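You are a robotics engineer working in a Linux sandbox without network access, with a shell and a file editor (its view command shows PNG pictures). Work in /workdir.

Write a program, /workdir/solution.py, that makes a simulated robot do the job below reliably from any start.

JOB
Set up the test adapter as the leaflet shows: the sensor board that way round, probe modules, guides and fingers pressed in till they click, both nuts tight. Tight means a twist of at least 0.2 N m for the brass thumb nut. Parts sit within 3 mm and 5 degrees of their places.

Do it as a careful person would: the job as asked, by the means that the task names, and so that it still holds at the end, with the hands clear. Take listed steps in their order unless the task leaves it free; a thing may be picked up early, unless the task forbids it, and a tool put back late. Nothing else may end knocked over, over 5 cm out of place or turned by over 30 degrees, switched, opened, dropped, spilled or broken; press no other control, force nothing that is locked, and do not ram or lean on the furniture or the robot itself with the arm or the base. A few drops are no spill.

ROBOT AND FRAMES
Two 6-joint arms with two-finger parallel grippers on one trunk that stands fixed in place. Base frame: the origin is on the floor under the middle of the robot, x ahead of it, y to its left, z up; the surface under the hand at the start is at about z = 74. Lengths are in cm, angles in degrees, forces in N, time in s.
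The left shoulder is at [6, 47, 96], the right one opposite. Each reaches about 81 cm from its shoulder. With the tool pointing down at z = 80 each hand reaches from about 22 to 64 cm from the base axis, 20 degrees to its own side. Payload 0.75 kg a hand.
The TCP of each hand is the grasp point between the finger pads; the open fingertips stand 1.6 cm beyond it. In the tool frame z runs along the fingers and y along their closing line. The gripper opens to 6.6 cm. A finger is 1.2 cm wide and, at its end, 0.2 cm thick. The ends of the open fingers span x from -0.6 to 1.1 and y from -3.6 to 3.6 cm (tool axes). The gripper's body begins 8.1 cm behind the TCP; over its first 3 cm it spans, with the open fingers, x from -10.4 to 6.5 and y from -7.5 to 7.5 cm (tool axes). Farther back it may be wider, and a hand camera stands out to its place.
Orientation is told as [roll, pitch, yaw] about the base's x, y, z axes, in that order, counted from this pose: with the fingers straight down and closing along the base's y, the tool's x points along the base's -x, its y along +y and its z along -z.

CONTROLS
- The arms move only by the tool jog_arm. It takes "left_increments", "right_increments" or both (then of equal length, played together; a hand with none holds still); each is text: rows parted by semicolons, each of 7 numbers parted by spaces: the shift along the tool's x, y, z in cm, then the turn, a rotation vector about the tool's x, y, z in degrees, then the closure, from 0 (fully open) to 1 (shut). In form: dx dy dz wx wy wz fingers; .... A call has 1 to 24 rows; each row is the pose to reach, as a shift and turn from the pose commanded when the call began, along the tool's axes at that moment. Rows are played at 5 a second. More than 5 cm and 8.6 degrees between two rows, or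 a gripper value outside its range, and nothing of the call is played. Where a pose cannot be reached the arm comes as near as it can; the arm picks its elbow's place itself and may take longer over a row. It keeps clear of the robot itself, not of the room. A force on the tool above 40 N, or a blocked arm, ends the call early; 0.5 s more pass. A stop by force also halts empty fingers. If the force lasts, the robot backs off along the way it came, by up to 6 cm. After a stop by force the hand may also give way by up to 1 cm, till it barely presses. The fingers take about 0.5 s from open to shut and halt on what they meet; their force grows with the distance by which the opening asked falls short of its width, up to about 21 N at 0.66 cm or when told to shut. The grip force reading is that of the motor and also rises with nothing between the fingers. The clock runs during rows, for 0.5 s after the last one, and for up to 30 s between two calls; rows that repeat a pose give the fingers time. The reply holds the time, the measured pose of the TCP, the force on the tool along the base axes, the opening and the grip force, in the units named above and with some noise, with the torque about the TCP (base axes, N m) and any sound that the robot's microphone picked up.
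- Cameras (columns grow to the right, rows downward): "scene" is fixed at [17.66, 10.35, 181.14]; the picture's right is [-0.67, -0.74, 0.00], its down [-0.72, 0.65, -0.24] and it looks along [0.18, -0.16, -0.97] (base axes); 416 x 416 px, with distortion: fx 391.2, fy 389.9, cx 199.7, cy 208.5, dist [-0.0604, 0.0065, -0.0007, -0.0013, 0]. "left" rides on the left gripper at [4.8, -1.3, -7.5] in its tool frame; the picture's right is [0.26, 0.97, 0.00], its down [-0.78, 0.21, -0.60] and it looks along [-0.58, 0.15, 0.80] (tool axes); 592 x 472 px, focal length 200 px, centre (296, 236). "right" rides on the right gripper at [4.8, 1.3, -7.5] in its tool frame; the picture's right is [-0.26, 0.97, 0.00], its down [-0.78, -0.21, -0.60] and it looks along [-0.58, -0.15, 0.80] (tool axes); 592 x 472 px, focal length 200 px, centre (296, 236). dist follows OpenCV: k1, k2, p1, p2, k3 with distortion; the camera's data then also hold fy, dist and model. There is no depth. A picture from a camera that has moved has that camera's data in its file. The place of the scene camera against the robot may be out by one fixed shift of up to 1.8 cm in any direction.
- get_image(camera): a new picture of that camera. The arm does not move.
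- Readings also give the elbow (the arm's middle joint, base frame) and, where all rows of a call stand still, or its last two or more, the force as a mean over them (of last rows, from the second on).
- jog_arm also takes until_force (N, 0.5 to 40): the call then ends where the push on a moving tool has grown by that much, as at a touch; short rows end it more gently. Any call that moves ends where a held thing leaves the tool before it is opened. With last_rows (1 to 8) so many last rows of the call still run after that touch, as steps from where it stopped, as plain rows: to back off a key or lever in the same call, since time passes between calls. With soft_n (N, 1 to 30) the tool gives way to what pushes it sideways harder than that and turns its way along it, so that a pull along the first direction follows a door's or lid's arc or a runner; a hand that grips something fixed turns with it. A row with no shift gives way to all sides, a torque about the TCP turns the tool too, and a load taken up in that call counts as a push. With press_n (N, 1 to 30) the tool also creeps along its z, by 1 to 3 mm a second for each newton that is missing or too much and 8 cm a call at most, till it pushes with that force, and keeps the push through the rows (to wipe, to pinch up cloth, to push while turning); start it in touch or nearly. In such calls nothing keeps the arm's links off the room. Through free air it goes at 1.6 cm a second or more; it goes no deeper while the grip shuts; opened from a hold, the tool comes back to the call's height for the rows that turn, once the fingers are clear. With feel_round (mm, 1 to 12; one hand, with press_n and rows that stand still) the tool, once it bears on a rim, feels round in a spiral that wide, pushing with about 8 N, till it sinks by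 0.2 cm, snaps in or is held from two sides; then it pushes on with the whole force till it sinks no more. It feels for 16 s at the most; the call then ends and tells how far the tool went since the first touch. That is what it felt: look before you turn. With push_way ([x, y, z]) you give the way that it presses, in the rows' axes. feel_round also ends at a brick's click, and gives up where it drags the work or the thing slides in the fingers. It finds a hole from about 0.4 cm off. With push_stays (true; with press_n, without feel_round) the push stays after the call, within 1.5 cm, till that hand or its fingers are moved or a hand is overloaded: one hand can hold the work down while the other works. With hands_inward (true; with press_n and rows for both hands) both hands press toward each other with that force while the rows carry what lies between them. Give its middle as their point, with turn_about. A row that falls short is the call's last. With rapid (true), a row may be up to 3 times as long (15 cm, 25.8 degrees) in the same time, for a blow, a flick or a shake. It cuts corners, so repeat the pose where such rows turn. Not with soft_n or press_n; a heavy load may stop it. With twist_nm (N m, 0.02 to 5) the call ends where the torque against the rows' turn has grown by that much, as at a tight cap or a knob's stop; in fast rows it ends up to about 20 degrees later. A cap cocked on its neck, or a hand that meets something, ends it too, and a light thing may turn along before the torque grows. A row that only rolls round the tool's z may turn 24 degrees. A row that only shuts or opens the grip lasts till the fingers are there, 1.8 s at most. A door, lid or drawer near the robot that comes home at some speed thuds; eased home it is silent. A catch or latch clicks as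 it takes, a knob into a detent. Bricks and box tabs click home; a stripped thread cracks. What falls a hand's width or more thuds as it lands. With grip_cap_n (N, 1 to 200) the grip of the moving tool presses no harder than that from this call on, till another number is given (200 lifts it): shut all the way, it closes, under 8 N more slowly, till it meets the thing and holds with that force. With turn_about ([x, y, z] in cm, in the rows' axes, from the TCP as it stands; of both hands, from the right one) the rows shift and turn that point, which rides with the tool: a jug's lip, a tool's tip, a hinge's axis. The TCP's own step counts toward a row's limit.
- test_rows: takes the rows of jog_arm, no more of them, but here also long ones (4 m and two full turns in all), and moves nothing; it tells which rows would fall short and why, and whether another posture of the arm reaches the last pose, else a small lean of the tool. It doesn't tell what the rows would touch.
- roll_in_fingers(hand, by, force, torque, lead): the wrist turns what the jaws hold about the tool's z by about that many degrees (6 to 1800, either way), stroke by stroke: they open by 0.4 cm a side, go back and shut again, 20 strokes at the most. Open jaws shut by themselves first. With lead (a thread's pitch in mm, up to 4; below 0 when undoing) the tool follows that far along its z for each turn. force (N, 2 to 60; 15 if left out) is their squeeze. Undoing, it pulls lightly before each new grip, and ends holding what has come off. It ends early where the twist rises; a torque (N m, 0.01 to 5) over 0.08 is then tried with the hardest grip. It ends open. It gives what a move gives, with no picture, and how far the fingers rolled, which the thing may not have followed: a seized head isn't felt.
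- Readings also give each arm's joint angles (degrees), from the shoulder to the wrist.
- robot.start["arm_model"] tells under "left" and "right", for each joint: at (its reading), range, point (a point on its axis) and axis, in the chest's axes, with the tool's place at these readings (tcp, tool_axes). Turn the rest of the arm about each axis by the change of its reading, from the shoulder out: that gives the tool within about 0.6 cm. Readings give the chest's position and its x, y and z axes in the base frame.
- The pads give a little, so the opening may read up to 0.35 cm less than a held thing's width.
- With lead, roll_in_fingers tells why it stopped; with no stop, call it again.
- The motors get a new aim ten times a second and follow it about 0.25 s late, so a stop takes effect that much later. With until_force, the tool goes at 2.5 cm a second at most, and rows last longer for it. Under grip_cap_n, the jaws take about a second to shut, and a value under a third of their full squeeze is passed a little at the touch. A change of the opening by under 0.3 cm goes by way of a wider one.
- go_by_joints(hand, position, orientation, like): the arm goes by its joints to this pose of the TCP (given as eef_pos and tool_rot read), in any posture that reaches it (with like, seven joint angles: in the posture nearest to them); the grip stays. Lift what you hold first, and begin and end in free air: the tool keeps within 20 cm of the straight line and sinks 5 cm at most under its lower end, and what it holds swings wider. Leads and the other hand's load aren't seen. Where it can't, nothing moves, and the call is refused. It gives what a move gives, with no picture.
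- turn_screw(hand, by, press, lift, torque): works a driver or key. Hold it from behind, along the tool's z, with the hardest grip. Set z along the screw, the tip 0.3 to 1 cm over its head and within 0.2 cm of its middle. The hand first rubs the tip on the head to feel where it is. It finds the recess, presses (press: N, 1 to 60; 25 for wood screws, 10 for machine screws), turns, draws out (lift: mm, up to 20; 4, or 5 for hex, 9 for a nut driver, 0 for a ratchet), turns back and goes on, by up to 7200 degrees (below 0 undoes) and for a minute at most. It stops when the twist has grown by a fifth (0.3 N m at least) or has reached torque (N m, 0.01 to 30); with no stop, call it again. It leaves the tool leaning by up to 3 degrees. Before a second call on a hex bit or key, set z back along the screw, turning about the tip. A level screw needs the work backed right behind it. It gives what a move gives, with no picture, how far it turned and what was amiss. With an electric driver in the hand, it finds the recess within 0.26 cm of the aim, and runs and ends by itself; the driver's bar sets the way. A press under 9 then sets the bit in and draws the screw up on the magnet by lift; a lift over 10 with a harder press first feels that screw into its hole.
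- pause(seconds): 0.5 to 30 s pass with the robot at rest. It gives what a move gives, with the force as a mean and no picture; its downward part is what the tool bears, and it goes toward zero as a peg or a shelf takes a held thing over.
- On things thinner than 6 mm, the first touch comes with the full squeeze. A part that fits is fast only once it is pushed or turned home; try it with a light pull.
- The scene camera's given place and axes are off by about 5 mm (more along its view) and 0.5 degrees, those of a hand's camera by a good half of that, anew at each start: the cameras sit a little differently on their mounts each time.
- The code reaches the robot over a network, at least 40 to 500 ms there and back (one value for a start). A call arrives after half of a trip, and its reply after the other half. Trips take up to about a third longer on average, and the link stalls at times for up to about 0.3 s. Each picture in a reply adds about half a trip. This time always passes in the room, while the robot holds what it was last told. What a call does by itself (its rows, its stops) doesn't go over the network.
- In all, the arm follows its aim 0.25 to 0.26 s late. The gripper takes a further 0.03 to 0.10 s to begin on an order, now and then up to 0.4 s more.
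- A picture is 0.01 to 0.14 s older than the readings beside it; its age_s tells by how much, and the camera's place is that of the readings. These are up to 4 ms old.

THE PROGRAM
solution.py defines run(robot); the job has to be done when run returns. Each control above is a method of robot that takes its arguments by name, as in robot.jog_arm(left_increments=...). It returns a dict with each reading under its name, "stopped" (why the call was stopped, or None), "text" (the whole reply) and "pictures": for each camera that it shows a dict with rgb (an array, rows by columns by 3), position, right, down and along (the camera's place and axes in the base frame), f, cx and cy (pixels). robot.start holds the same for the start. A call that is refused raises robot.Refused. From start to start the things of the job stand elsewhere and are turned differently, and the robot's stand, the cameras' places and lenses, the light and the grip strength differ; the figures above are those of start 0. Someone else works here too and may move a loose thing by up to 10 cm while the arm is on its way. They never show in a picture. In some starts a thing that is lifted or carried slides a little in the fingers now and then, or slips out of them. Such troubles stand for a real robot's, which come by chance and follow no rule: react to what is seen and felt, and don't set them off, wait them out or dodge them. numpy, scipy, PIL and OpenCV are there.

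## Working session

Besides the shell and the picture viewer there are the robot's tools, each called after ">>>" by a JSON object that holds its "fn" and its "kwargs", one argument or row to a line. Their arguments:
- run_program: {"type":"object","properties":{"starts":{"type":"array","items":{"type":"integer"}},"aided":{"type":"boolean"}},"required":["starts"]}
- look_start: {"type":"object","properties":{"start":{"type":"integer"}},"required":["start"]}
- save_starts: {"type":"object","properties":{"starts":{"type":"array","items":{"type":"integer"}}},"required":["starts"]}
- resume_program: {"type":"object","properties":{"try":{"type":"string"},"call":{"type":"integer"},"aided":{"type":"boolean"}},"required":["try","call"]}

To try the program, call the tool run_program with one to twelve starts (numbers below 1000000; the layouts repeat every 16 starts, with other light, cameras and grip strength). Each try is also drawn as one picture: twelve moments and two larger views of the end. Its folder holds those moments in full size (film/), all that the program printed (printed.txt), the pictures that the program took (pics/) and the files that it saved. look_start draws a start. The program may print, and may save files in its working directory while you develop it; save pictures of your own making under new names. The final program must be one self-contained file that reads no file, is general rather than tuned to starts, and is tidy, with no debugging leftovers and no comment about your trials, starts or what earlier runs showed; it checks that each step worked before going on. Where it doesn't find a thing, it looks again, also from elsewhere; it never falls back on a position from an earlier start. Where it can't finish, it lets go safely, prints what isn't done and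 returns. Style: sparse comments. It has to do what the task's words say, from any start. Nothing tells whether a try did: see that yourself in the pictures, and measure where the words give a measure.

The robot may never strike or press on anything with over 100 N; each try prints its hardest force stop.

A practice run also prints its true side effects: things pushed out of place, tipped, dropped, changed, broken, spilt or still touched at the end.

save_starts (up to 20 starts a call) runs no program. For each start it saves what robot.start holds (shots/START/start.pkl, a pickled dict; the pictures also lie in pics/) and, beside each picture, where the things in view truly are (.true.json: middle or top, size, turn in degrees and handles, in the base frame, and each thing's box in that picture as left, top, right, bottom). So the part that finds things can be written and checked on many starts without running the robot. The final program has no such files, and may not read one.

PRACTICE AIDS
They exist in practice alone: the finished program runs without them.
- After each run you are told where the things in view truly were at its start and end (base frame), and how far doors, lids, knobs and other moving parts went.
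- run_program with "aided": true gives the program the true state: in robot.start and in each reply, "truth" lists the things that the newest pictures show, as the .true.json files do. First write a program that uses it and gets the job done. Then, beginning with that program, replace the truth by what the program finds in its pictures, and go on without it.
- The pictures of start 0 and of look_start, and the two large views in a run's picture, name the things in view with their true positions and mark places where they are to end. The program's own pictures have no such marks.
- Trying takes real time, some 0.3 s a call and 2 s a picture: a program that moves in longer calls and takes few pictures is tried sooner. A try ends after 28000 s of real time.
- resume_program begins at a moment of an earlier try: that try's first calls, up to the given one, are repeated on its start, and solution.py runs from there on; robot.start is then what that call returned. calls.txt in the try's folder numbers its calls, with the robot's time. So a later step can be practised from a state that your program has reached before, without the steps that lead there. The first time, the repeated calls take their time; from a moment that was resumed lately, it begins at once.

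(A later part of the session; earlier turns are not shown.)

```bash
cd /workdir; cat src/h_job.py
```

```text
# -------------------------------------------------------------------- the job

PROBES = ((0, 0), (0, 0), (-0.12, 0), (0.12, 0), (0, 0.12), (0, -0.12), (-0.24, 0), (0.24, 0), (0, 0.24), (0, -0.24))
NUDGES = ((4, 0), (5, -3), (5, 3), (7, 0))
SHOVES = ((4, 0), (7, 0), (10, 0), (13, 0), (13, 5), (13, -5), (16, 0), (16, 8), (16, -8), (20, 0))
NAIL = np.array([1.0, 0.0, 1.68])
TIGHT = 0.3


class Job(Hands):
    """Carries out the leaflet's steps."""

    def __init__(self, robot):
        super().__init__(robot)
        self.mark = 0

    def clicked(self):
        """Whether the part in work has clicked and not come loose again."""
        return self.heard[self.mark:][-1:] == ['snap']

    def line_up(self, arm, view, seat):
        """The base plate's pose in this view, told by the part that has the seat's hole."""
        base = self.every(BASE)[0]
        T = self.rig.learn_base(arm, view, BASE.shape, self.in_view(base))
        T = self.rig.base() if T is None else T
        for thing in self.things:
            thing.pose = self.rig.base() @ inv(base.pose) @ thing.pose if thing.done else thing.pose
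        base.pose = self.rig.base()
        dbg('  base', between(base.pose, T))
        if seat.host:
            host = self.every(seat.host)[0]
            own = inv(base.pose) @ host.pose
            fit = refine(view, host.kind.shape, T @ own, T @ own, spread(0.1, 0.1, 0.04, 0.15, 0.15, 0.3),
                         self.in_view(host), (4, 3, 2, 2))
            dbg('  host %.2f' % fit.share, between(T @ own, fit.pose))
            T = fit.pose @ inv(own) if fit.share > 0.4 else T
        return T

    def take_aim(self, seat):
        """Measures the held part and its seat in one picture; returns the part's goal."""
        view = self.hold.arm.look()
        goal = self.line_up(self.hold.arm, view, seat) @ self.hold.goal
        self.inspect(view)
        return goal

    def offset(self, goal, point):
        return apply(self.hold.place, point) - apply(goal, point)

    def enter(self, seat, foot, tipped=np.eye(4)):
        """Pecks with the part's foot till it sinks into its hole; returns the goal and the sideways aim."""
        hold, arm = self.hold, self.hold.arm
        self.go(arm, hold.tool(shifted(self.rig.base() @ hold.goal @ tipped, (seat.entry + 2) * UP)))
        goal, out = self.take_aim(seat), arm.outward(arm.pose)
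        for probe in PROBES:
            aside = probe @ np.array([out, np.cross(UP, out)])
            T = hold.tool(shifted(goal @ tipped, aside + seat.entry * UP))
            arm.slide(arm.hover(T, apply(hold.pose, foot), 0.6, 0.06) + seat.reach)
            dbg('land', probe, self.offset(goal, foot) - seat.entry * UP, arm.reply[arm.side + '_ft_force'][2], between(goal @ tipped, hold.place)[3:])
            q = arm.q
            for down, outward in NUDGES:
                if self.offset(goal, foot)[2] > seat.entry - seat.depth:
                    arm.push(q, outward * out - down * UP, apply(hold.place, foot))
                    dbg('   push', down, outward, self.offset(goal, foot) - seat.entry * UP, arm.reply[arm.side + '_ft_force'][2])
            felt = self.offset(goal, foot)[2] < seat.entry - seat.depth
            goal = self.take_aim(seat)
            seen, lean = self.offset(goal, foot), lean_of(inv(goal @ tipped) @ hold.place)
            dbg('   seen', seen - seat.entry * UP, 'lean %.1f' % lean)
            if self.clicked() or felt and seen[2] < seat.entry - seat.depth + 0.12 and norm(seen[:2]) < 0.45 and lean < 7:
                return goal, seen * [1, 1, 0] / 2
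        raise Halt('the %s does not go into its hole' % seat.kind.name)

    def lower(self, seat, goal, aside, height):
        """Leads the held part down its studs or hole, as far as it goes freely."""
        hold, arm = self.hold, self.hold.arm
        start = hold.place[2, 3] - goal[2, 3]
        for h in np.linspace(start, height, int(max(start - height, 0) / 1.6) + 2)[1:]:
            arm.move(hold.tool(shifted(goal, aside + h * UP)), 0.6)
            dbg('  lower %.2f' % h, gap(goal, hold.place), arm.reply[arm.side + '_ft_force'])
            if hold.place[2, 3] - goal[2, 3] > h + 0.6:
                break
        if hold.place[2, 3] - goal[2, 3] > max(seat.entry - 0.6, height + 0.7):
            raise Halt('the %s jams' % seat.kind.name)

    def bear(self, arm, shoves, travel):
        """Pushes down, and to and fro, ever harder till it clicks or the hand has sunk that far; then eases off."""
        q, floor = arm.q, arm.pose[2, 3] - travel
        point, ahead = apply(arm.pose, PAD), unit(np.cross(arm.pose[:3, 1], UP))
        for down, forth in shoves:
            if self.clicked() or arm.pose[2, 3] < floor:
                break
            arm.push(q, forth * ahead - down * UP, point)
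            dbg('   bear', down, forth, '%.2f' % (arm.pose[2, 3] - floor - travel), arm.reply[arm.side + '_ft_force'])
        arm.push(arm.q, -3.5 * UP, point)

    def click(self, seat):
        hold = self.hold
        goal, aside = self.enter(seat, -seat.kind.foot * UP)
        if seat.entry > 1.5:
            self.lower(seat, goal, aside, 0.3)
        self.bear(hold.arm, SHOVES, hold.place[2, 3] - goal[2, 3] + 0.6)
        if not self.clicked():
            raise Halt('the %s does not click' % seat.kind.name)

    def slip_on(self, seat):
        self.lower(seat, *self.enter(seat, np.zeros(3)), seat.release)

    def span(self, seat):
        """Puts a plate on both studs: the hole near the hand first, then the far one."""
        hold, arm = self.hold, self.hold.arm
        side = 1 if apply(hold.grip.pose, PAD - (0, 0, 2))[1] > 0 else -1
        hinge = frame((0, side * STUD, 0))

        def tipped(lift, swing=0.0):
            return hinge @ frame(turn=rz(swing) @ rx(-side * lift)) @ inv(hinge)

        goal, aside = self.enter(seat, hinge[:3, 3], tipped(3))
        bias = 0.0
        for swing in (0, 0, 0.6, -0.6, 1.2, -1.2, 1.8, -1.8):
            arm.move(hold.tool(shifted(goal @ tipped(2.5, swing - bias), aside + (seat.entry - 0.7) * UP)), 0.5)
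            arm.move(hold.tool(shifted(goal @ tipped(-0.3, swing - bias), aside + (seat.entry - 0.8) * UP)), 0.5)
            bias += 0.6 * (between(goal, hold.place)[5] - swing)
            goal = self.take_aim(seat)
            dbg('level', swing, '%.2f' % bias, self.offset(goal, hinge[:3, 3]) - seat.entry * UP, self.offset(goal, -hinge[:3, 3]) - seat.entry * UP)
            if self.offset(goal, -hinge[:3, 3])[2] < seat.entry - 0.4:
                return self.lower(seat, goal, aside, seat.release)
        raise Halt('the %s does not go over the far stud' % seat.kind.name)

    def examine(self, seat):
        """Looks at a part that was let go over its seat; returns its pose in the seat's frame."""
        thing, arm = seat.thing, self.active
        if arm is None or norm(gap(arm.pose, thing.pose)[:2]) > 16:
            arm = self.vantage(thing.pose[:2, 3], 22.0)
        view = arm.look()
        thing.astray = True
        goal = self.line_up(arm, view, seat) @ seat.pose
        goal = min((goal @ turn for turn in thing.kind.turns), key=lambda T: norm(between(T, thing.pose)[3:]))
        tip, turn = (1.5, 0.7) if thing.kind in TOPS else (3.0, 0.01 if thing.kind.round else 3.0)
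        top = min(seat.entry + 0.3, gap(goal, thing.pose)[2] + (2.5 if thing.kind in TOPS else 0.9))
        tries = [(goal, 0.2)] + [(shifted(goal, h * UP), 0.35) for h in np.arange(0.5, top, 0.7)]
        if seat.entry < 1:
            tries += [(goal @ frame((0, 0, -0.2), rot(lean)) @ frame(0.7 * UP), 0.2)
                      for lean in ((11, 0, 0), (-11, 0, 0), (22, 0, 0), (-22, 0, 0), (0, 12, 0), (0, -12, 0))]
        fits = [locate(view, thing.kind.shape, T, spread(0.1, 0.1, up, tip, tip, turn), self.placed()) for T, up in tries]
        fit = max(fits, key=lambda f: min(1.0, f.count / 8) * f.share + 0.07 * (f is fits[0])
                  + 0.2 * colour_match(view, thing, f.pose))
        dbg('examine', ['%.2f' % f.share for f in fits], '%d' % fit.count, 'tint %.2f' % colour_match(view, thing, fit.pose), between(goal, fit.pose), self.heard[self.mark:], snap('examine', view, [(thing.kind.shape, fit.pose)]))
        if fit.share + 0.4 * min(colour_match(view, thing, fit.pose), 0.5) < 0.52:
            seat.filled = False
            raise Halt('the %s is not on its seat' % thing.kind.name)
        thing.pose, thing.astray = fit.pose, False
        return inv(goal) @ fit.pose

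    def press(self, seat, spot):
        """Presses on a spot of a part with the shut fingers."""
        thing = seat.thing
        room, point, options = Room(self.placed(thing)), apply(thing.pose, spot), []
        for arm in self.arms:
            for heading in range(-180, 180, 15):
                for tilt in range(15, 48, 4):
                    R = leaning(heading, tilt)
                    T = frame(point - R @ NAIL, R)
                    options.append((max(strain(arm, T), strain(arm, shifted(T, 2 * UP))) + (tilt / 35) ** 4
                                    + (arm is not self.active), arm, T))
        options = sorted(options, key=lambda option: option[0])[:40]
        cost, arm, T = min(((cost + tightness(*np.subtract(room.clearance(arm.side, shifted(T, -0.4 * UP), 0.0), 0.15)), arm, T)
                            for cost, arm, T in options), key=lambda option: option[0])
        dbg('press', arm.side, '%.2f' % cost, '%.0f %.0f' % (yaw_of(T @ frame(turn=DOWN)), 180 - lean_of(T)))
        if cost == np.inf:
            raise Halt('no finger gets to the %s' % thing.kind.name)
        self.go(arm, shifted(T, 2.2 * UP))
        arm.fingers(0.0)
        self.examine(seat)
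        T = shifted(T, apply(thing.pose, spot) - point)
        if norm(apply(thing.pose, spot) - point) < 0.6:
            arm.slide(arm.hover(T, NAIL, 0.7, 0.12) + 0.1)
            dbg('  touch', gap(T, arm.pose), arm.reply[arm.side + '_ft_force'])
            self.bear(arm, SHOVES[:3], 1.6)
        arm.move(shifted(arm.pose, 2 * UP - 1.5 * arm.pose[:3, 2]), 1.0)
        arm.fingers(3.0)

    def finish(self, seat):
        """Checks a part that was let go, and presses it down where it hangs on a stud."""
        kind = seat.kind
        for attempt in range(4):
            off = self.examine(seat)
            if kind is NUT:
                return self.tighten(seat)
            if seat.way == 'click':
                if self.clicked():
                    return
                break
            ends = [np.array([0, y, TOPS[kind]]) for y in (-7.7, 7.7)] if seat.way == 'span' \
                else [np.array([0.65 * kind.round, 0, skin(kind.shape)[:, 2].max()])]
            high = max(ends, key=lambda spot: apply(off, spot)[2])
            if norm(off[:2, 3]) > 0.5:
                break
            if apply(off, high)[2] - high[2] < 0.25 and lean_of(off) < 4.5 + 3 * (kind not in TOPS):
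                return
            if attempt < 3:
                self.press(seat, high)
        seat.filled = False
        raise Halt('the %s does not sit right' % kind.name)

    def tighten(self, seat):
        """Turns the nut down stroke by stroke, till the wrist feels it tight on the bar."""
        nut, room, options = seat.thing, Room(self.placed(seat.thing)), []
        low = self.rig.base() @ seat.pose
        for arm in self.arms:
            ahead = np.degrees(np.arctan2(*(low[:2, 3] - sided(arm.side, frame(SHOULDER))[:2, 3])[::-1]))
            for grip in NUT.rests[0].grips[:7]:
                good = [h for h in ahead + np.arange(-55, 56, 5) if all(
                    strain(arm, frame(low[:3, 3] + up * UP, rz(h)) @ grip.pose) < 3.5 for up in (-0.2, 1.5))
                    and min(room.clearance(arm.side, frame(low[:3, 3], rz(h)) @ grip.pose, 3.6)) > 0.2]
                if len(good) > 4 and np.ptp(good) < 5 * len(good):
                    options.append((np.ptp(good) - 2.5 * grip.tilt, arm, grip, good[-1], good[0]))
        if not options:
            raise Halt('no hand can turn the nut')
        _, arm, grip, first, last = max(options, key=lambda option: option[0])
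        place, heights = nut.pose[:3, 3].copy(), []
        dbg('tighten', arm.side, grip.tilt, first, last)

        def arc(start, end, sink):
            path = [arm.q]
            for h in np.linspace(start, end, int(abs(end - start) / 7.2) + 2)[1:]:
                path.append(arm.joints(frame(place - sink * UP, rz(h)) @ grip.pose, path[-1]))
            return path[1:]

        T = frame(place, rz(first)) @ grip.pose
        arm.fingers(3.7, 1)
        self.go(arm, shifted(T, 2.5 * UP))
        for stroke in range(int(4500 / (first - last))):
            near = place[2] - low[2, 3] < 0.27
            if stroke % 3 == 0 or near:
                view = arm.look()
                low = self.line_up(arm, view, seat) @ seat.pose
                fit = locate(view, NUT.shape, frame(np.r_[low[:2, 3], place[2]]), spread(0.06, 0.06, 0.15, 0.7, 0.7, 0.01))
                if fit.share > 0.4:
                    place, nut.pose = np.r_[(low[:2, 3] + fit.pose[:2, 3]) / 2, fit.pose[2, 3]], fit.pose
                dbg('stroke', stroke, 'h %.2f share %.2f' % (place[2] - low[2, 3], fit.share), stroke % 9 or snap('nut', view, [(NUT.shape, fit.pose)]))
            if stroke == 0:
                arm.slide(arm.hover(frame(place, rz(first)) @ grip.pose, PAD, 1.5, 0.15))
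            heights.append(place[2])
            if len(heights) > 12 and heights[-12] - place[2] < 0.05 and not near:
                raise Halt('the nut does not run down')
            steps, twists = np.linspace(first, last, int((first - last) / 7.2) + 2 if near else 2), []
            for start, end in zip(steps, steps[1:]):
                arm.follow(arc(start, end, 0.12), 0.0 if start == first else None)
                moment = np.array(arm.reply[arm.side + '_moment'])
                twists.append(moment @ arm.pose[:3, 2] / arm.pose[2, 2])
                dbg(near and say('    tw %.0f %.2f mz %.2f w %.2f d6 %.2f' % (end, twists[-1], moment[2], arm.width, (arm.aim - arm.q)[5])))
                if near and twists[-1] > TIGHT + 0.5:
                    break
            seated = near and len(heights) > 3 and heights[-3] - place[2] < 0.04
            if near and max(twists) > (0.23 if seated else TIGHT + 0.5):
                arm.follow([arm.q], 3.7)
                arm.move(shifted(arm.pose, 2 * UP - 2 * arm.pose[:3, 2]), 1.5)
                return
            place[2] -= 0.125 * (first - last) / 360 * (not near)
            arm.follow(arc(end, first, 0.0), 3.7)
        raise Halt('the nut does not get tight')

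    def fetch(self, seat):
        """Picks the seat's part up, by way of the table where it needs another hand or grip."""
        if seat.thing is None:
            spare = [thing for thing in self.every(seat.kind) if not thing.done]
            seat.thing = max(spare, key=lambda thing: thing.pose[1, 3] * np.sign(seat.pose[1, 3] + 0.1))
        thing = seat.thing
        for _ in range(4):
            if self.hold is None:
                for lost in (thing.holder, thing):
                    if lost and lost.astray:
                        self.find(lost)
                home = self.rig.base() @ seat.pose
                fitted = norm(gap(home, thing.pose)[:2]) < 1
                self.pick(self.plan(thing, seat), max(3.5, thing.kind.foot * bool(thing.holder) + 1.6,
                                                      fitted * (seat.entry + 1.5 + gap(thing.pose, home)[2])))
            if self.hold.rest is None:
                return
            self.put_down()
        raise Halt('the %s cannot be brought to its seat' % thing.kind.name)

    def install(self, seat):
        for attempt in range(9):
            dbg('=====', seat.kind.name, seat.pose[:3, 3], 'attempt', attempt, 'call', self.robot.n)
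            try:
                if attempt:
                    self.recover()
                    if self.hold and self.hold.rest is None and self.hold.failed and seat.kind.rests[0].steady:
                        self.set_aside()
                if not seat.filled:
                    self.fetch(seat)
                    self.mark, self.hold.failed = len(self.heard), True
                    getattr(self, seat.way)(seat)
                    seat.filled = True
                    self.let_go(self.hold.place)
                self.finish(seat)
                seat.thing.done = True
                if seat.kind not in (NUT,):
                    seat.thing.pose = min((self.rig.base() @ seat.pose @ turn for turn in seat.kind.turns),
                                          key=lambda T: norm(between(T, seat.thing.pose)[3:]))
                return
            except (Halt, self.robot.Refused) as why:
                print('%s: %s' % (seat.kind.name, why))
                dbg('HALT', why)
        raise Halt('the %s could not be fitted' % seat.kind.name)

    def withdraw(self):
        """Puts down what is held and takes the hands away."""
        for action in (self.recover, lambda: self.hold and self.set_aside(),
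                       lambda: self.active and self.go(self.active, sided(self.active.side, ASIDE))):
            try:
                action()
            except (Halt, self.robot.Refused) as why:
                print(why)


def run(robot):
    job, seats = Job(robot), sum(leaflet_steps(), [])
    try:
        job.survey()
        for seat in seats:
            job.install(seat)
    except (Halt, robot.Refused) as why:
        print('Stopped: %s. Not done: %s.' % (why, ', '.join(
            seat.kind.name for seat in seats if not (seat.thing and seat.thing.done))))
    job.withdraw()
```

```bash
cd /workdir; cat src/a_geom.py src/c_arm.py
```

```text
"""Assembles the test adapter with two soft arms, guided by the hand cameras."""
import re

import cv2
import numpy as np
from scipy.optimize import linear_sum_assignment
from scipy.spatial import ConvexHull
from scipy.spatial.transform import Rotation

UP = np.array([0.0, 0.0, 1.0])
DOWN = np.diag([-1.0, 1.0, -1.0])
TABLE = 74.0


# ---------------------------------------------------------------- geometry

def rot(vector):
    return cv2.Rodrigues(np.radians(np.asarray(vector, float)))[0]


def unrot(matrix):
    return Rotation.from_matrix(matrix).as_rotvec(degrees=True)


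def rx(angle):
    return rot([angle, 0, 0])


def ry(angle):
    return rot([0, angle, 0])


def rz(angle):
    return rot([0, 0, angle])


def frame(place=(0, 0, 0), turn=None):
    T = np.eye(4)
    T[:3, 3] = place
    if turn is not None:
        T[:3, :3] = turn
    return T


def inv(T):
    return frame(-T[:3, :3].T @ T[:3, 3], T[:3, :3].T)


def apply(T, points):
    return np.asarray(points, float) @ T[:3, :3].T + T[:3, 3]


def shifted(T, by):
    return frame(by) @ T


def nudge(T, step):
    """T shifted and turned along its own axes."""
    return T @ frame(step[:3], rot(step[3:]))


def between(A, B):
    """The step with which nudge(A, step) is B."""
    D = inv(A) @ B
    return np.r_[D[:3, 3], unrot(D[:3, :3])]


def norm(v):
    return float(np.linalg.norm(v))


def unit(v):
    return np.asarray(v, float) / max(norm(v), 1e-9)


def corners(xs, ys, zs):
    return np.array([(x, y, z) for x in xs for y in ys for z in zs], float)


def wrap(angle, period=360.0):
    return (angle + period / 2) % period - period / 2


def yaw_of(T):
    return float(np.degrees(np.arctan2(T[1, 0] - T[0, 1], T[0, 0] + T[1, 1])))


def lean_of(T):
    return float(np.degrees(np.arccos(np.clip(T[2, 2], -1, 1))))


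def leaning(heading, tilt, spin=0.0):
    """Tool axes: fingers tilted from straight down toward the heading, then spun."""
    return rz(heading) @ ry(-tilt) @ rz(spin) @ DOWN


# -------------------------------------------------------------- kinematics

SHOULDER = np.array([6.0, -47.0, 96.0])
UPPER, FORE, HAND = np.array([5.955, 0.0, 30.0]), 30.0, 19.98
MIRROR = np.diag([1.0, -1.0, 1.0, 1.0])
FLANGE = ry(-90) @ DOWN


def sided(side, T):
    return MIRROR @ T @ MIRROR if side == 'left' else T


def forward(side, q):
    upper = rz(q[0]) @ ry(q[1])
    fore = upper @ ry(q[2] - 90)
    R = fore @ rx(q[3]) @ ry(q[4]) @ rx(q[5]) @ FLANGE
    return sided(side, frame(SHOULDER + upper @ UPPER + fore[:, 0] * FORE + R[:, 2] * HAND, R))


def jacobian(side, q):
    """The tool's shift (cm) and turn (degrees) along the base's axes, per degree of each joint."""
    T = forward(side, q)
    moved = [forward(side, q + 0.01 * e) for e in np.eye(6)]
    return np.array([np.r_[M[:3, 3] - T[:3, 3], unrot(M[:3, :3] @ T[:3, :3].T)] for M in moved]).T / 0.01


def wrist_of(side, T):
    T = sided(side, T)
    return T[:3, 3] - HAND * T[:3, 2] - SHOULDER


def arm_joints(w):
    """Waist, shoulder and elbow for a place of the wrist, told from the shoulder."""
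    a, d = norm(UPPER), norm(w)
    crank = np.degrees(np.arctan2(UPPER[0], UPPER[2]))
    bend = np.degrees(np.arccos(np.clip((d * d - a * a - FORE ** 2) / (2 * a * FORE), -1, 1)))
    rise = np.degrees(np.arcsin(w[2] / d) + np.arccos(np.clip((d * d + a * a - FORE ** 2) / (2 * a * d), -1, 1)))
    return np.array([np.degrees(np.arctan2(w[1], w[0])), 90 - crank - rise, bend + crank])


def joints_for(side, T, near=None):
    """Joint angles for a pose: the wrist nearest to near, or else with the least forearm roll."""
    q = arm_joints(wrist_of(side, T))
    E = (rz(q[0]) @ ry(q[1] + q[2] - 90)).T @ sided(side, T)[:3, :3] @ FLANGE.T
    w = np.degrees([np.arctan2(E[1, 0], -E[2, 0]), np.arccos(np.clip(E[0, 0], -1, 1)), np.arctan2(E[0, 1], E[0, 2])])
    other = wrap(w * [1, -1, 1] + [180, 0, 180])
    if near is None:
        return np.r_[q, w if abs(w[0]) < 115 else other]
    return np.r_[q, min((w, other), key=lambda v: norm(v - near[3:]))]


# ------------------------------------------------------------------ the hand

OPEN = 6.6
TIP = np.array([0.25, 0.0, 1.68])
BLADE = np.array([(-0.23, 0.05, 1.7), (0.75, 0.05, 1.7), (-0.23, 0.25, 1.7), (0.75, 0.25, 1.7), (2.15, 0.45, -4.0),
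                  (2.15, 2.67, -4.0), (-2.65, 0.7, -5.1), (-2.4, 0.75, -5.7), (-2.0, 2.7, -5.5)])
KNUCKLE = np.array([(x, d, z) for x, z in ((2.15, -4.0), (2.5, -4.7), (2.58, -5.4), (2.3, -5.8), (0, -5.9))
                    for d in (0.55, 2.75)])
SLIDE = np.array([(x, d, z) for x in (-1.9, 1.95) for d in (0.78, 2.75) for z in (-5.8, -7.4)])


def on_finger(points, width, sign):
    return (np.asarray(points, float) + [0, width / 2, 0]) * [1, sign, 1]


def finger_edges(width):
    shape = Shape()
    for sign in (-1, 1):
        shape.line(*on_finger([(0.71, 0.57, 1.72), (1.48, 1.97, -1.78)], width, sign))
        shape.line(*on_finger([(-0.23, 0.09, 1.72), (-2.41, 0.68, -4.28)], width, sign))
        shape.line(*on_finger([(0.71, 0.05, 1.72), (-0.23, 0.05, 1.72)], width, sign), 2.0)
    return shape


class Halt(Exception):
    """A step did not work out."""


# ------------------------------------------------------------------- the arm

STIFFNESS = np.radians([77.0, 260.0, 220.0, 48.0, 80.0, 12.0])
LIMITS = np.array([[-170, 170], [-100, 68.8], [22, 160], [-168, 168], [-100, 121], [-168, 168]])


def pose_read(reply, side):
    turn = Rotation.from_euler('xyz', reply[side + '_tool_rot'], degrees=True).as_matrix()
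    return frame(reply[side + '_eef_pos'], turn @ DOWN)


def gap(A, B):
    """Shift and turn from A to B along the base's axes."""
    return np.r_[B[:3, 3] - A[:3, 3], unrot(B[:3, :3] @ A[:3, :3].T)]


class Arm:
    """One arm. Poses are true ones: the readings with the joints' offsets added.

    Friction leaves each joint a dead band round its aim; lean tells at which end of it the joint rests.
    """

    def __init__(self, robot, side, heard):
        self.robot, self.side, self.heard = robot, side, heard
        self.nominal = inv(pose_read(robot.start, side)) @ View(robot.start['pictures'][side]).pose
        self.errors = np.zeros(12)
        self.take(robot.start)
        self.aim, self.lean, self.lost = self.q.copy(), np.zeros(6), True
        self.trim, self.closure, self.slope = np.zeros((2, 6)), 0.0, UP

    def take(self, reply):
        self.fuse(np.delete(reply[self.side + '_joint angles'], 2).astype(float), pose_read(reply, self.side))
        self.width = float(reply[self.side + '_width'])
        self.heard += re.findall('snap|pop', str(reply.get('heard')))
        self.reply = reply

    def fuse(self, q, T):
        weight = 1 / np.r_[[0.015] * 3, [0.05] * 3]
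        A = np.vstack([jacobian(self.side, q) * weight[:, None], np.eye(6) / 0.08])
        self.q = q + np.linalg.lstsq(A, np.r_[gap(forward(self.side, q), T) * weight, np.zeros(6)], rcond=None)[0]

    @property
    def pose(self):
        return forward(self.side, self.q + self.errors[:6])

    def camera(self, errors=None):
        errors = self.errors if errors is None else errors
        return forward(self.side, self.q + errors[:6]) @ nudge(self.nominal, errors[6:])

    def joints(self, T, near=None):
        return joints_for(self.side, T, None if near is None else near + self.errors[:6]) - self.errors[:6]

    def view_of(self, picture):
        view = View(picture)
        self.fuse(self.q, view.pose @ inv(self.nominal))
        view.pose = nudge(self.nominal, self.errors[6:])
        mask = np.zeros_like(view.free)
        for part in (BLADE, KNUCKLE, SLIDE):
            for sign in (-1, 1):
                outline = np.clip(view.project(on_finger(part, self.width, sign)), -5000, 5000)
                cv2.fillConvexPoly(mask, cv2.convexHull(np.rint(outline).astype(np.int32)), 1)
        view.free[cv2.dilate(mask, np.ones((7, 7), np.uint8)) > 0] = 0
        view.pose = self.camera()
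        return view

    def look(self):
        return self.view_of(self.robot.get_image(camera=self.side)['pictures'][self.side])

    def band(self, q):
        """Middle and half width of each joint's dead band, which follow the arm's weight."""
        J = jacobian(self.side, q)
        elbow = 30.6 * np.sin(np.radians(q[1] + 11.2))
        wrist = norm(wrist_of(self.side, forward(self.side, q))[:2])
        sag = 0.12 + 0.02 * elbow + 0.0112 * wrist + 0.25 * max(-J[2, 4], 0)
        middle = np.array([0, -sag, -0.42, 1.1 * J[2, 3], 0.4 * J[2, 4], 0])
        return middle, np.array([0.13, 0.1 + 0.68 * sag, 0.4, 0.15, 0.19, 0.14])

    def send(self, aims, closures=None, **options):
        start = forward(self.side, self.aim)
        closures = [self.closure] * len(aims) if closures is None else closures
        rows = ';'.join(' '.join('%.4f' % v for v in np.r_[between(start, forward(self.side, q)), c])
                        for q, c in zip(aims, closures))
        reply = self.robot.jog_arm(**{self.side + '_increments': rows}, **options)
        self.aim, self.closure = np.array(aims[-1]), closures[-1]
        self.take(reply)
        if reply['stopped'] or 'out of reach' in reply['text']:
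            self.aim, self.lean, self.lost = self.q + self.band(self.q)[0], np.zeros(6), True
            return False
        return True

    def play(self, aims, **options):
        """Sends the aims in as many rows and calls as the limits ask for."""
        rows, last = [], self.aim
        for q in aims:
            step = gap(forward(self.side, last), forward(self.side, q))
            n = int(max(norm(step[:3]) / 4.5, norm(step[3:]) / 7.8, np.abs(q - last).max() / 12)) + 1
            rows += [last + (q - last) * k / n for k in range(1, n + 1)]
            last = q
        calls = -(-len(rows) // 24)
        return all(self.send(part, **options) for part in np.array_split(np.array(rows), calls))

    def regain(self):
        """Makes the commanded pose known again; the hand must be in free air."""
        aim = self.q + self.band(self.q)[0]
        aim[2] = max(aim[2], LIMITS[2, 0] + 4)
        T = forward(self.side, aim)
        turn = Rotation.from_matrix(T[:3, :3] @ DOWN).as_euler('xyz', degrees=True)
        try:
            self.take(self.robot.go_by_joints(hand=self.side, position=T[:3, 3].tolist(), orientation=turn.tolist(),
                                              like=np.insert(aim, 2, 0).tolist()))
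        except self.robot.Refused:
            return
        self.aim, self.lean, self.lost = aim, np.zeros(6), False

    def offset(self, q, lean):
        """How far the aim must lie from q for the joints to come to rest there from that side."""
        middle, half = self.band(q)
        return middle + 0.95 * half * lean + np.where(lean > 0, self.trim[1], self.trim[0]) * np.abs(lean)

    def follow(self, path, width=None):
        """Moves along joint angles, taking up each joint's dead band."""
        if self.lost:
            self.regain()
        aims, last, path = [], self.q, np.array(path)
        if width is not None:
            self.closure, aims = float(np.clip(1 - width / OPEN, 0, 1)), [self.aim] * 2
        for k, q in enumerate(path):
            ahead = path[min(k + 1, len(path) - 1):] - last
            first = ahead[(np.abs(ahead) > 0.06).argmax(0), np.arange(6)]
            lean = np.where(np.abs(first) > 0.06, np.sign(first), self.lean)
            if k == 0 and (lean != self.lean)[:3].any():
                aims.append(last + 0.9 * self.offset(last, lean) + 0.1 * self.offset(last, self.lean))
            aims.append(q + self.offset(q, lean))
            self.lean, last = lean, q
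        if not self.play(aims):
            raise Halt('the %s arm was stopped on its way' % self.side)

    def outward(self, T):
        return unit(np.r_[T[:2, 3] - sided(self.side, frame(SHOULDER))[:2, 3], 0])

    def slope_at(self, T):
        """A way up from T, per cm of height, along which the elbow keeps turning to one side."""
        out, q = self.outward(T), self.joints(T, self.q)
        up, near = ((self.joints(shifted(T, 0.3 * way), q) - q)[2] / 0.3 for way in (UP, -out))
        lean = max(0.0, 0.055 + (up + 0.2) / max(near, 0.5))
        if lean > 0.22 or q[2] < 33:
            lean = np.clip(-0.055 + (up - 0.2) / max(near, 0.5), -0.22, 0)
        return UP + lean * out

    def rise(self, T, height):
        """Goes to a place over T from which every joint comes down to it from one definite side."""
        low = self.joints(T, self.q)
        step = self.joints(shifted(T, height * self.slope), low) - low
        goal = low + np.where(np.abs(step) < 0.3, np.where(step < -0.15, -0.3, 0.3), step)
        self.follow([self.q + (goal - self.q) * t for t in (0.35, 0.7, 0.9, 1.0)])

    def land(self, T):
        """Comes down the slope to T in free air; what each joint then lacks teaches the trim."""
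        height, start = max(self.pose[2, 3] - T[2, 3], 0.1), self.q
        heights = np.linspace(height, 0, int(height / 0.25) + 2)
        line = np.array([self.joints(shifted(T, h * self.slope), start) for h in heights])
        aside = np.clip((heights / height - 0.4) / 0.6, 0, 1)[:, None] * (start - line[0])
        self.follow(np.clip(line + aside, np.minimum(start, line[-1]), np.maximum(start, line[-1]))[1:])
        for j in np.flatnonzero(np.abs(line[-1] - start) > 0.12):
            side = int(self.lean[j] > 0)
            self.trim[side, j] = np.clip(self.trim[side, j] + 0.4 * np.clip(line[-1, j] - self.q[j], -0.35, 0.35), -0.6, 0.6)

    def hover(self, T, point, height, tolerance):
        """Lands over T, anew till that point of the tool lies on the slope down to it; returns how high it then is."""
        self.slope = self.slope_at(shifted(T, (height / 2 + 0.5) * UP))
        for k in range(4):
            self.rise(shifted(T, height * self.slope), 1.6)
            self.land(shifted(T, height * self.slope))
            off = apply(self.pose, point) - apply(T, point)
            dbg('   hover', off - off[2] * self.slope * [1, 1, 0], 'slant %.2f' % (self.slope @ self.outward(T)), self.reply[self.side + '_ft_force'][2])
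            if norm(off - off[2] * self.slope) < tolerance + 0.02 * k:
                break
        return off[2]

    def slide(self, depth):
        """Goes on down the slope after a landing, with the joints' friction as it is."""
        step = self.joints(shifted(self.pose, -depth * self.slope), self.q) - self.q
        self.ramp(self.aim + step, int(abs(depth) / 0.25) + 1)

    def line_to(self, T, start=None, pace=2.5):
        """Joint angles along a straight line, easing in and out."""
        q = self.q if start is None else start
        A = forward(self.side, q + self.errors[:6])
        goal, step = self.joints(T, q), gap(A, T)
        return self.course(q, goal, [A[:3, 3], T[:3, 3]], pace) if norm(step[3:]) > 12 else self.straight(q, A, step, pace)

    def straight(self, q, A, step, pace):
        n, path = int(max(norm(step[:3]) / pace, norm(step[3:]) / 4) * 1.4) + 2, []
        for t in np.sin(np.arange(1, n + 1) / n * np.pi / 2):
            q = self.joints(frame(A[:3, 3] + t * step[:3], rot(t * step[3:]) @ A[:3, :3]), q)
            q[2] = max(q[2], LIMITS[2, 0] - 2)
            path.append(q)
        return path

    def course(self, q0, q1, places, pace=3.5, turning=(0.0, 1.0)):
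        """Joint angles that lead the TCP through the places while the wrist's joints turn evenly."""
        places = np.array(places)
        lengths = np.r_[0, np.cumsum(np.linalg.norm(np.diff(places, axis=0), axis=1) + 1e-6)]
        turn = np.abs(q1 - q0).max() / (turning[1] - turning[0])
        n = int(max(lengths[-1] / pace, turn / 7) * 1.25) + 3
        offsets, path, q = self.errors[:6], [], q0 + self.errors[:6]
        for s in np.arange(1, n) / n:
            t = s - 0.1 * np.sin(2 * np.pi * s)
            place = np.array([np.interp(t * lengths[-1], lengths, places[:, i]) for i in range(3)])
            q = np.r_[q[:3], (q0 + offsets + np.interp(t, turning, (0, 1)) * (q1 - q0))[3:]]
            for _ in range(12):
                wrist = wrist_of(self.side, frame(place, forward(self.side, q)[:3, :3]))
                wrist[:2] *= min(1.0, np.sqrt(max(60.15 ** 2 - wrist[2] ** 2, 1)) / norm(wrist[:2]))
                q[:3] += 0.7 * (arm_joints(wrist) - q[:3])
            path.append(q - offsets)
        return path + [q1]

    def move(self, T, pace=2.5):
        self.follow(self.line_to(T, pace=pace))

    def way(self, T, height):
        """Joint angles that lead up to that height, across and down to T."""
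        here, there = self.pose[:3, 3], T[:3, 3]
        top = [np.r_[p[:2], max(height, p[2])] for p in (here, there)]
        lengths = np.array([top[0][2] - here[2], norm(top[1] - top[0]), top[1][2] - there[2]]) + 0.5
        turning = np.cumsum(lengths)[:2] / lengths.sum() + np.array([-0.3, 0.3]) * lengths[[0, 2]] / lengths.sum()
        return self.course(self.q, self.joints(T), [here, *top, there], turning=turning)

    def fingers(self, width, rows=3):
        closure = float(np.clip(1 - width / OPEN, 0, 1))
        self.send([self.aim] * rows, [closure] * rows)

    def ramp(self, aim, rows=3):
        if not self.play([self.aim + (aim - self.aim) * k / rows for k in range(1, rows + 1)]):
            raise Halt('the %s arm was stopped while it pushed' % self.side)

    def push(self, q, force, at):
        """Aims beyond the joint angles q so that the hand, held there, bears on a point with that force."""
        J = jacobian(self.side, q + self.errors[:6])
        moment = np.cross(at - self.pose[:3, 3], force)
        load = (np.degrees(J[:3].T @ force) + J[3:].T @ moment) / 100 / STIFFNESS
        self.lean = np.where(np.abs(load) > 0.02 * norm(force), np.sign(load), self.lean)
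        self.ramp(q + self.offset(q, self.lean) + load, 2)


class Rig:
    """Learns the joints' offsets, the cameras' mounts and the base plate's place from pictures of the plate."""

    def __init__(self, arms, base):
        self.arms = arms
        own = np.r_[0.5, 0.5, 0.5, 3.5, 3.5, 3.5, 0.3, 0.3, 0.35, 0.25, 0.25, 0.25]
        self.state = np.r_[np.zeros(24), base[:3, 3], yaw_of(base)]
        self.cov = np.diag(np.r_[own, own, 1.2, 1.2, 0.03, 2.5] ** 2)

    def base(self, state=None):
        state = self.state if state is None else state
        return frame(state[24:27], rz(state[27]))

    def own(self, arm, state):
        k = 12 * self.arms.index(arm)
        return state[k:k + 12]

    def linear(self, seen):
        now = seen(self.state)
        return now, np.array([between(now, seen(self.state + 0.01 * e)) for e in np.eye(28)]).T / 0.01

    def update(self, seen, measured, noise):
        start = self.state
        for _ in range(2):
            now, H = self.linear(seen)
            gain = self.cov @ H.T @ np.linalg.inv(H @ self.cov @ H.T + noise)
            self.state = start + gain @ (between(now, measured) + H @ (self.state - start))
        self.cov = self.cov - gain @ H @ self.cov
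        for arm in self.arms:
            arm.errors = self.own(arm, self.state).copy()

    def doubt(self, arm, T):
        """Covariance of a thing's pose as this arm's camera would tell it."""
        H = self.linear(lambda state: inv(arm.camera(self.own(arm, state))) @ T)[1]
        return H @ self.cov @ H.T

    def learn_mount(self, arm, picture):
        view = View(picture)
        view.pose, T = np.eye(4), inv(arm.nominal)
        weak = carried(spread([0.4] * 3, [0.3] * 3), T)
        fit = locate(view, finger_edges(arm.width), T, weak)
        if fit.share > 0.75:
            self.update(lambda state: inv(nudge(arm.nominal, self.own(arm, state)[6:])), fit.pose,
                        np.linalg.inv(fit.info) + np.diag(np.square([0.02, 0.02, 0.02, 0.1, 0.1, 0.1])))
        return fit.share > 0.75

    def learn_base(self, arm, view, shape, others=()):
        """Fits the base plate in this view; returns its pose there, or None."""
        def seen(state):
            return inv(arm.camera(self.own(arm, state))) @ self.base(state)

        flex = carried(spread([0.07] * 3, [0.12] * 3), inv(arm.pose) @ self.base())
        H = self.linear(seen)[1]
        cov = H @ self.cov @ H.T + np.linalg.inv(flex)
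        search = locate if np.sqrt(np.diag(cov)[:3].max()) > 0.2 else lambda *a: refine(*a[:3], *a[2:], (4, 3, 2, 2))
        fit = search(view, shape, self.base(), np.linalg.inv(2 * cov), others)
        if fit.share < 0.45 or fit.count < 25:
            return None
        measured = inv(view.pose) @ fit.pose
        self.update(seen, measured, 2 * np.linalg.inv(fit.info) + np.linalg.inv(flex))
        view.pose = arm.camera()
        return view.pose @ measured
```

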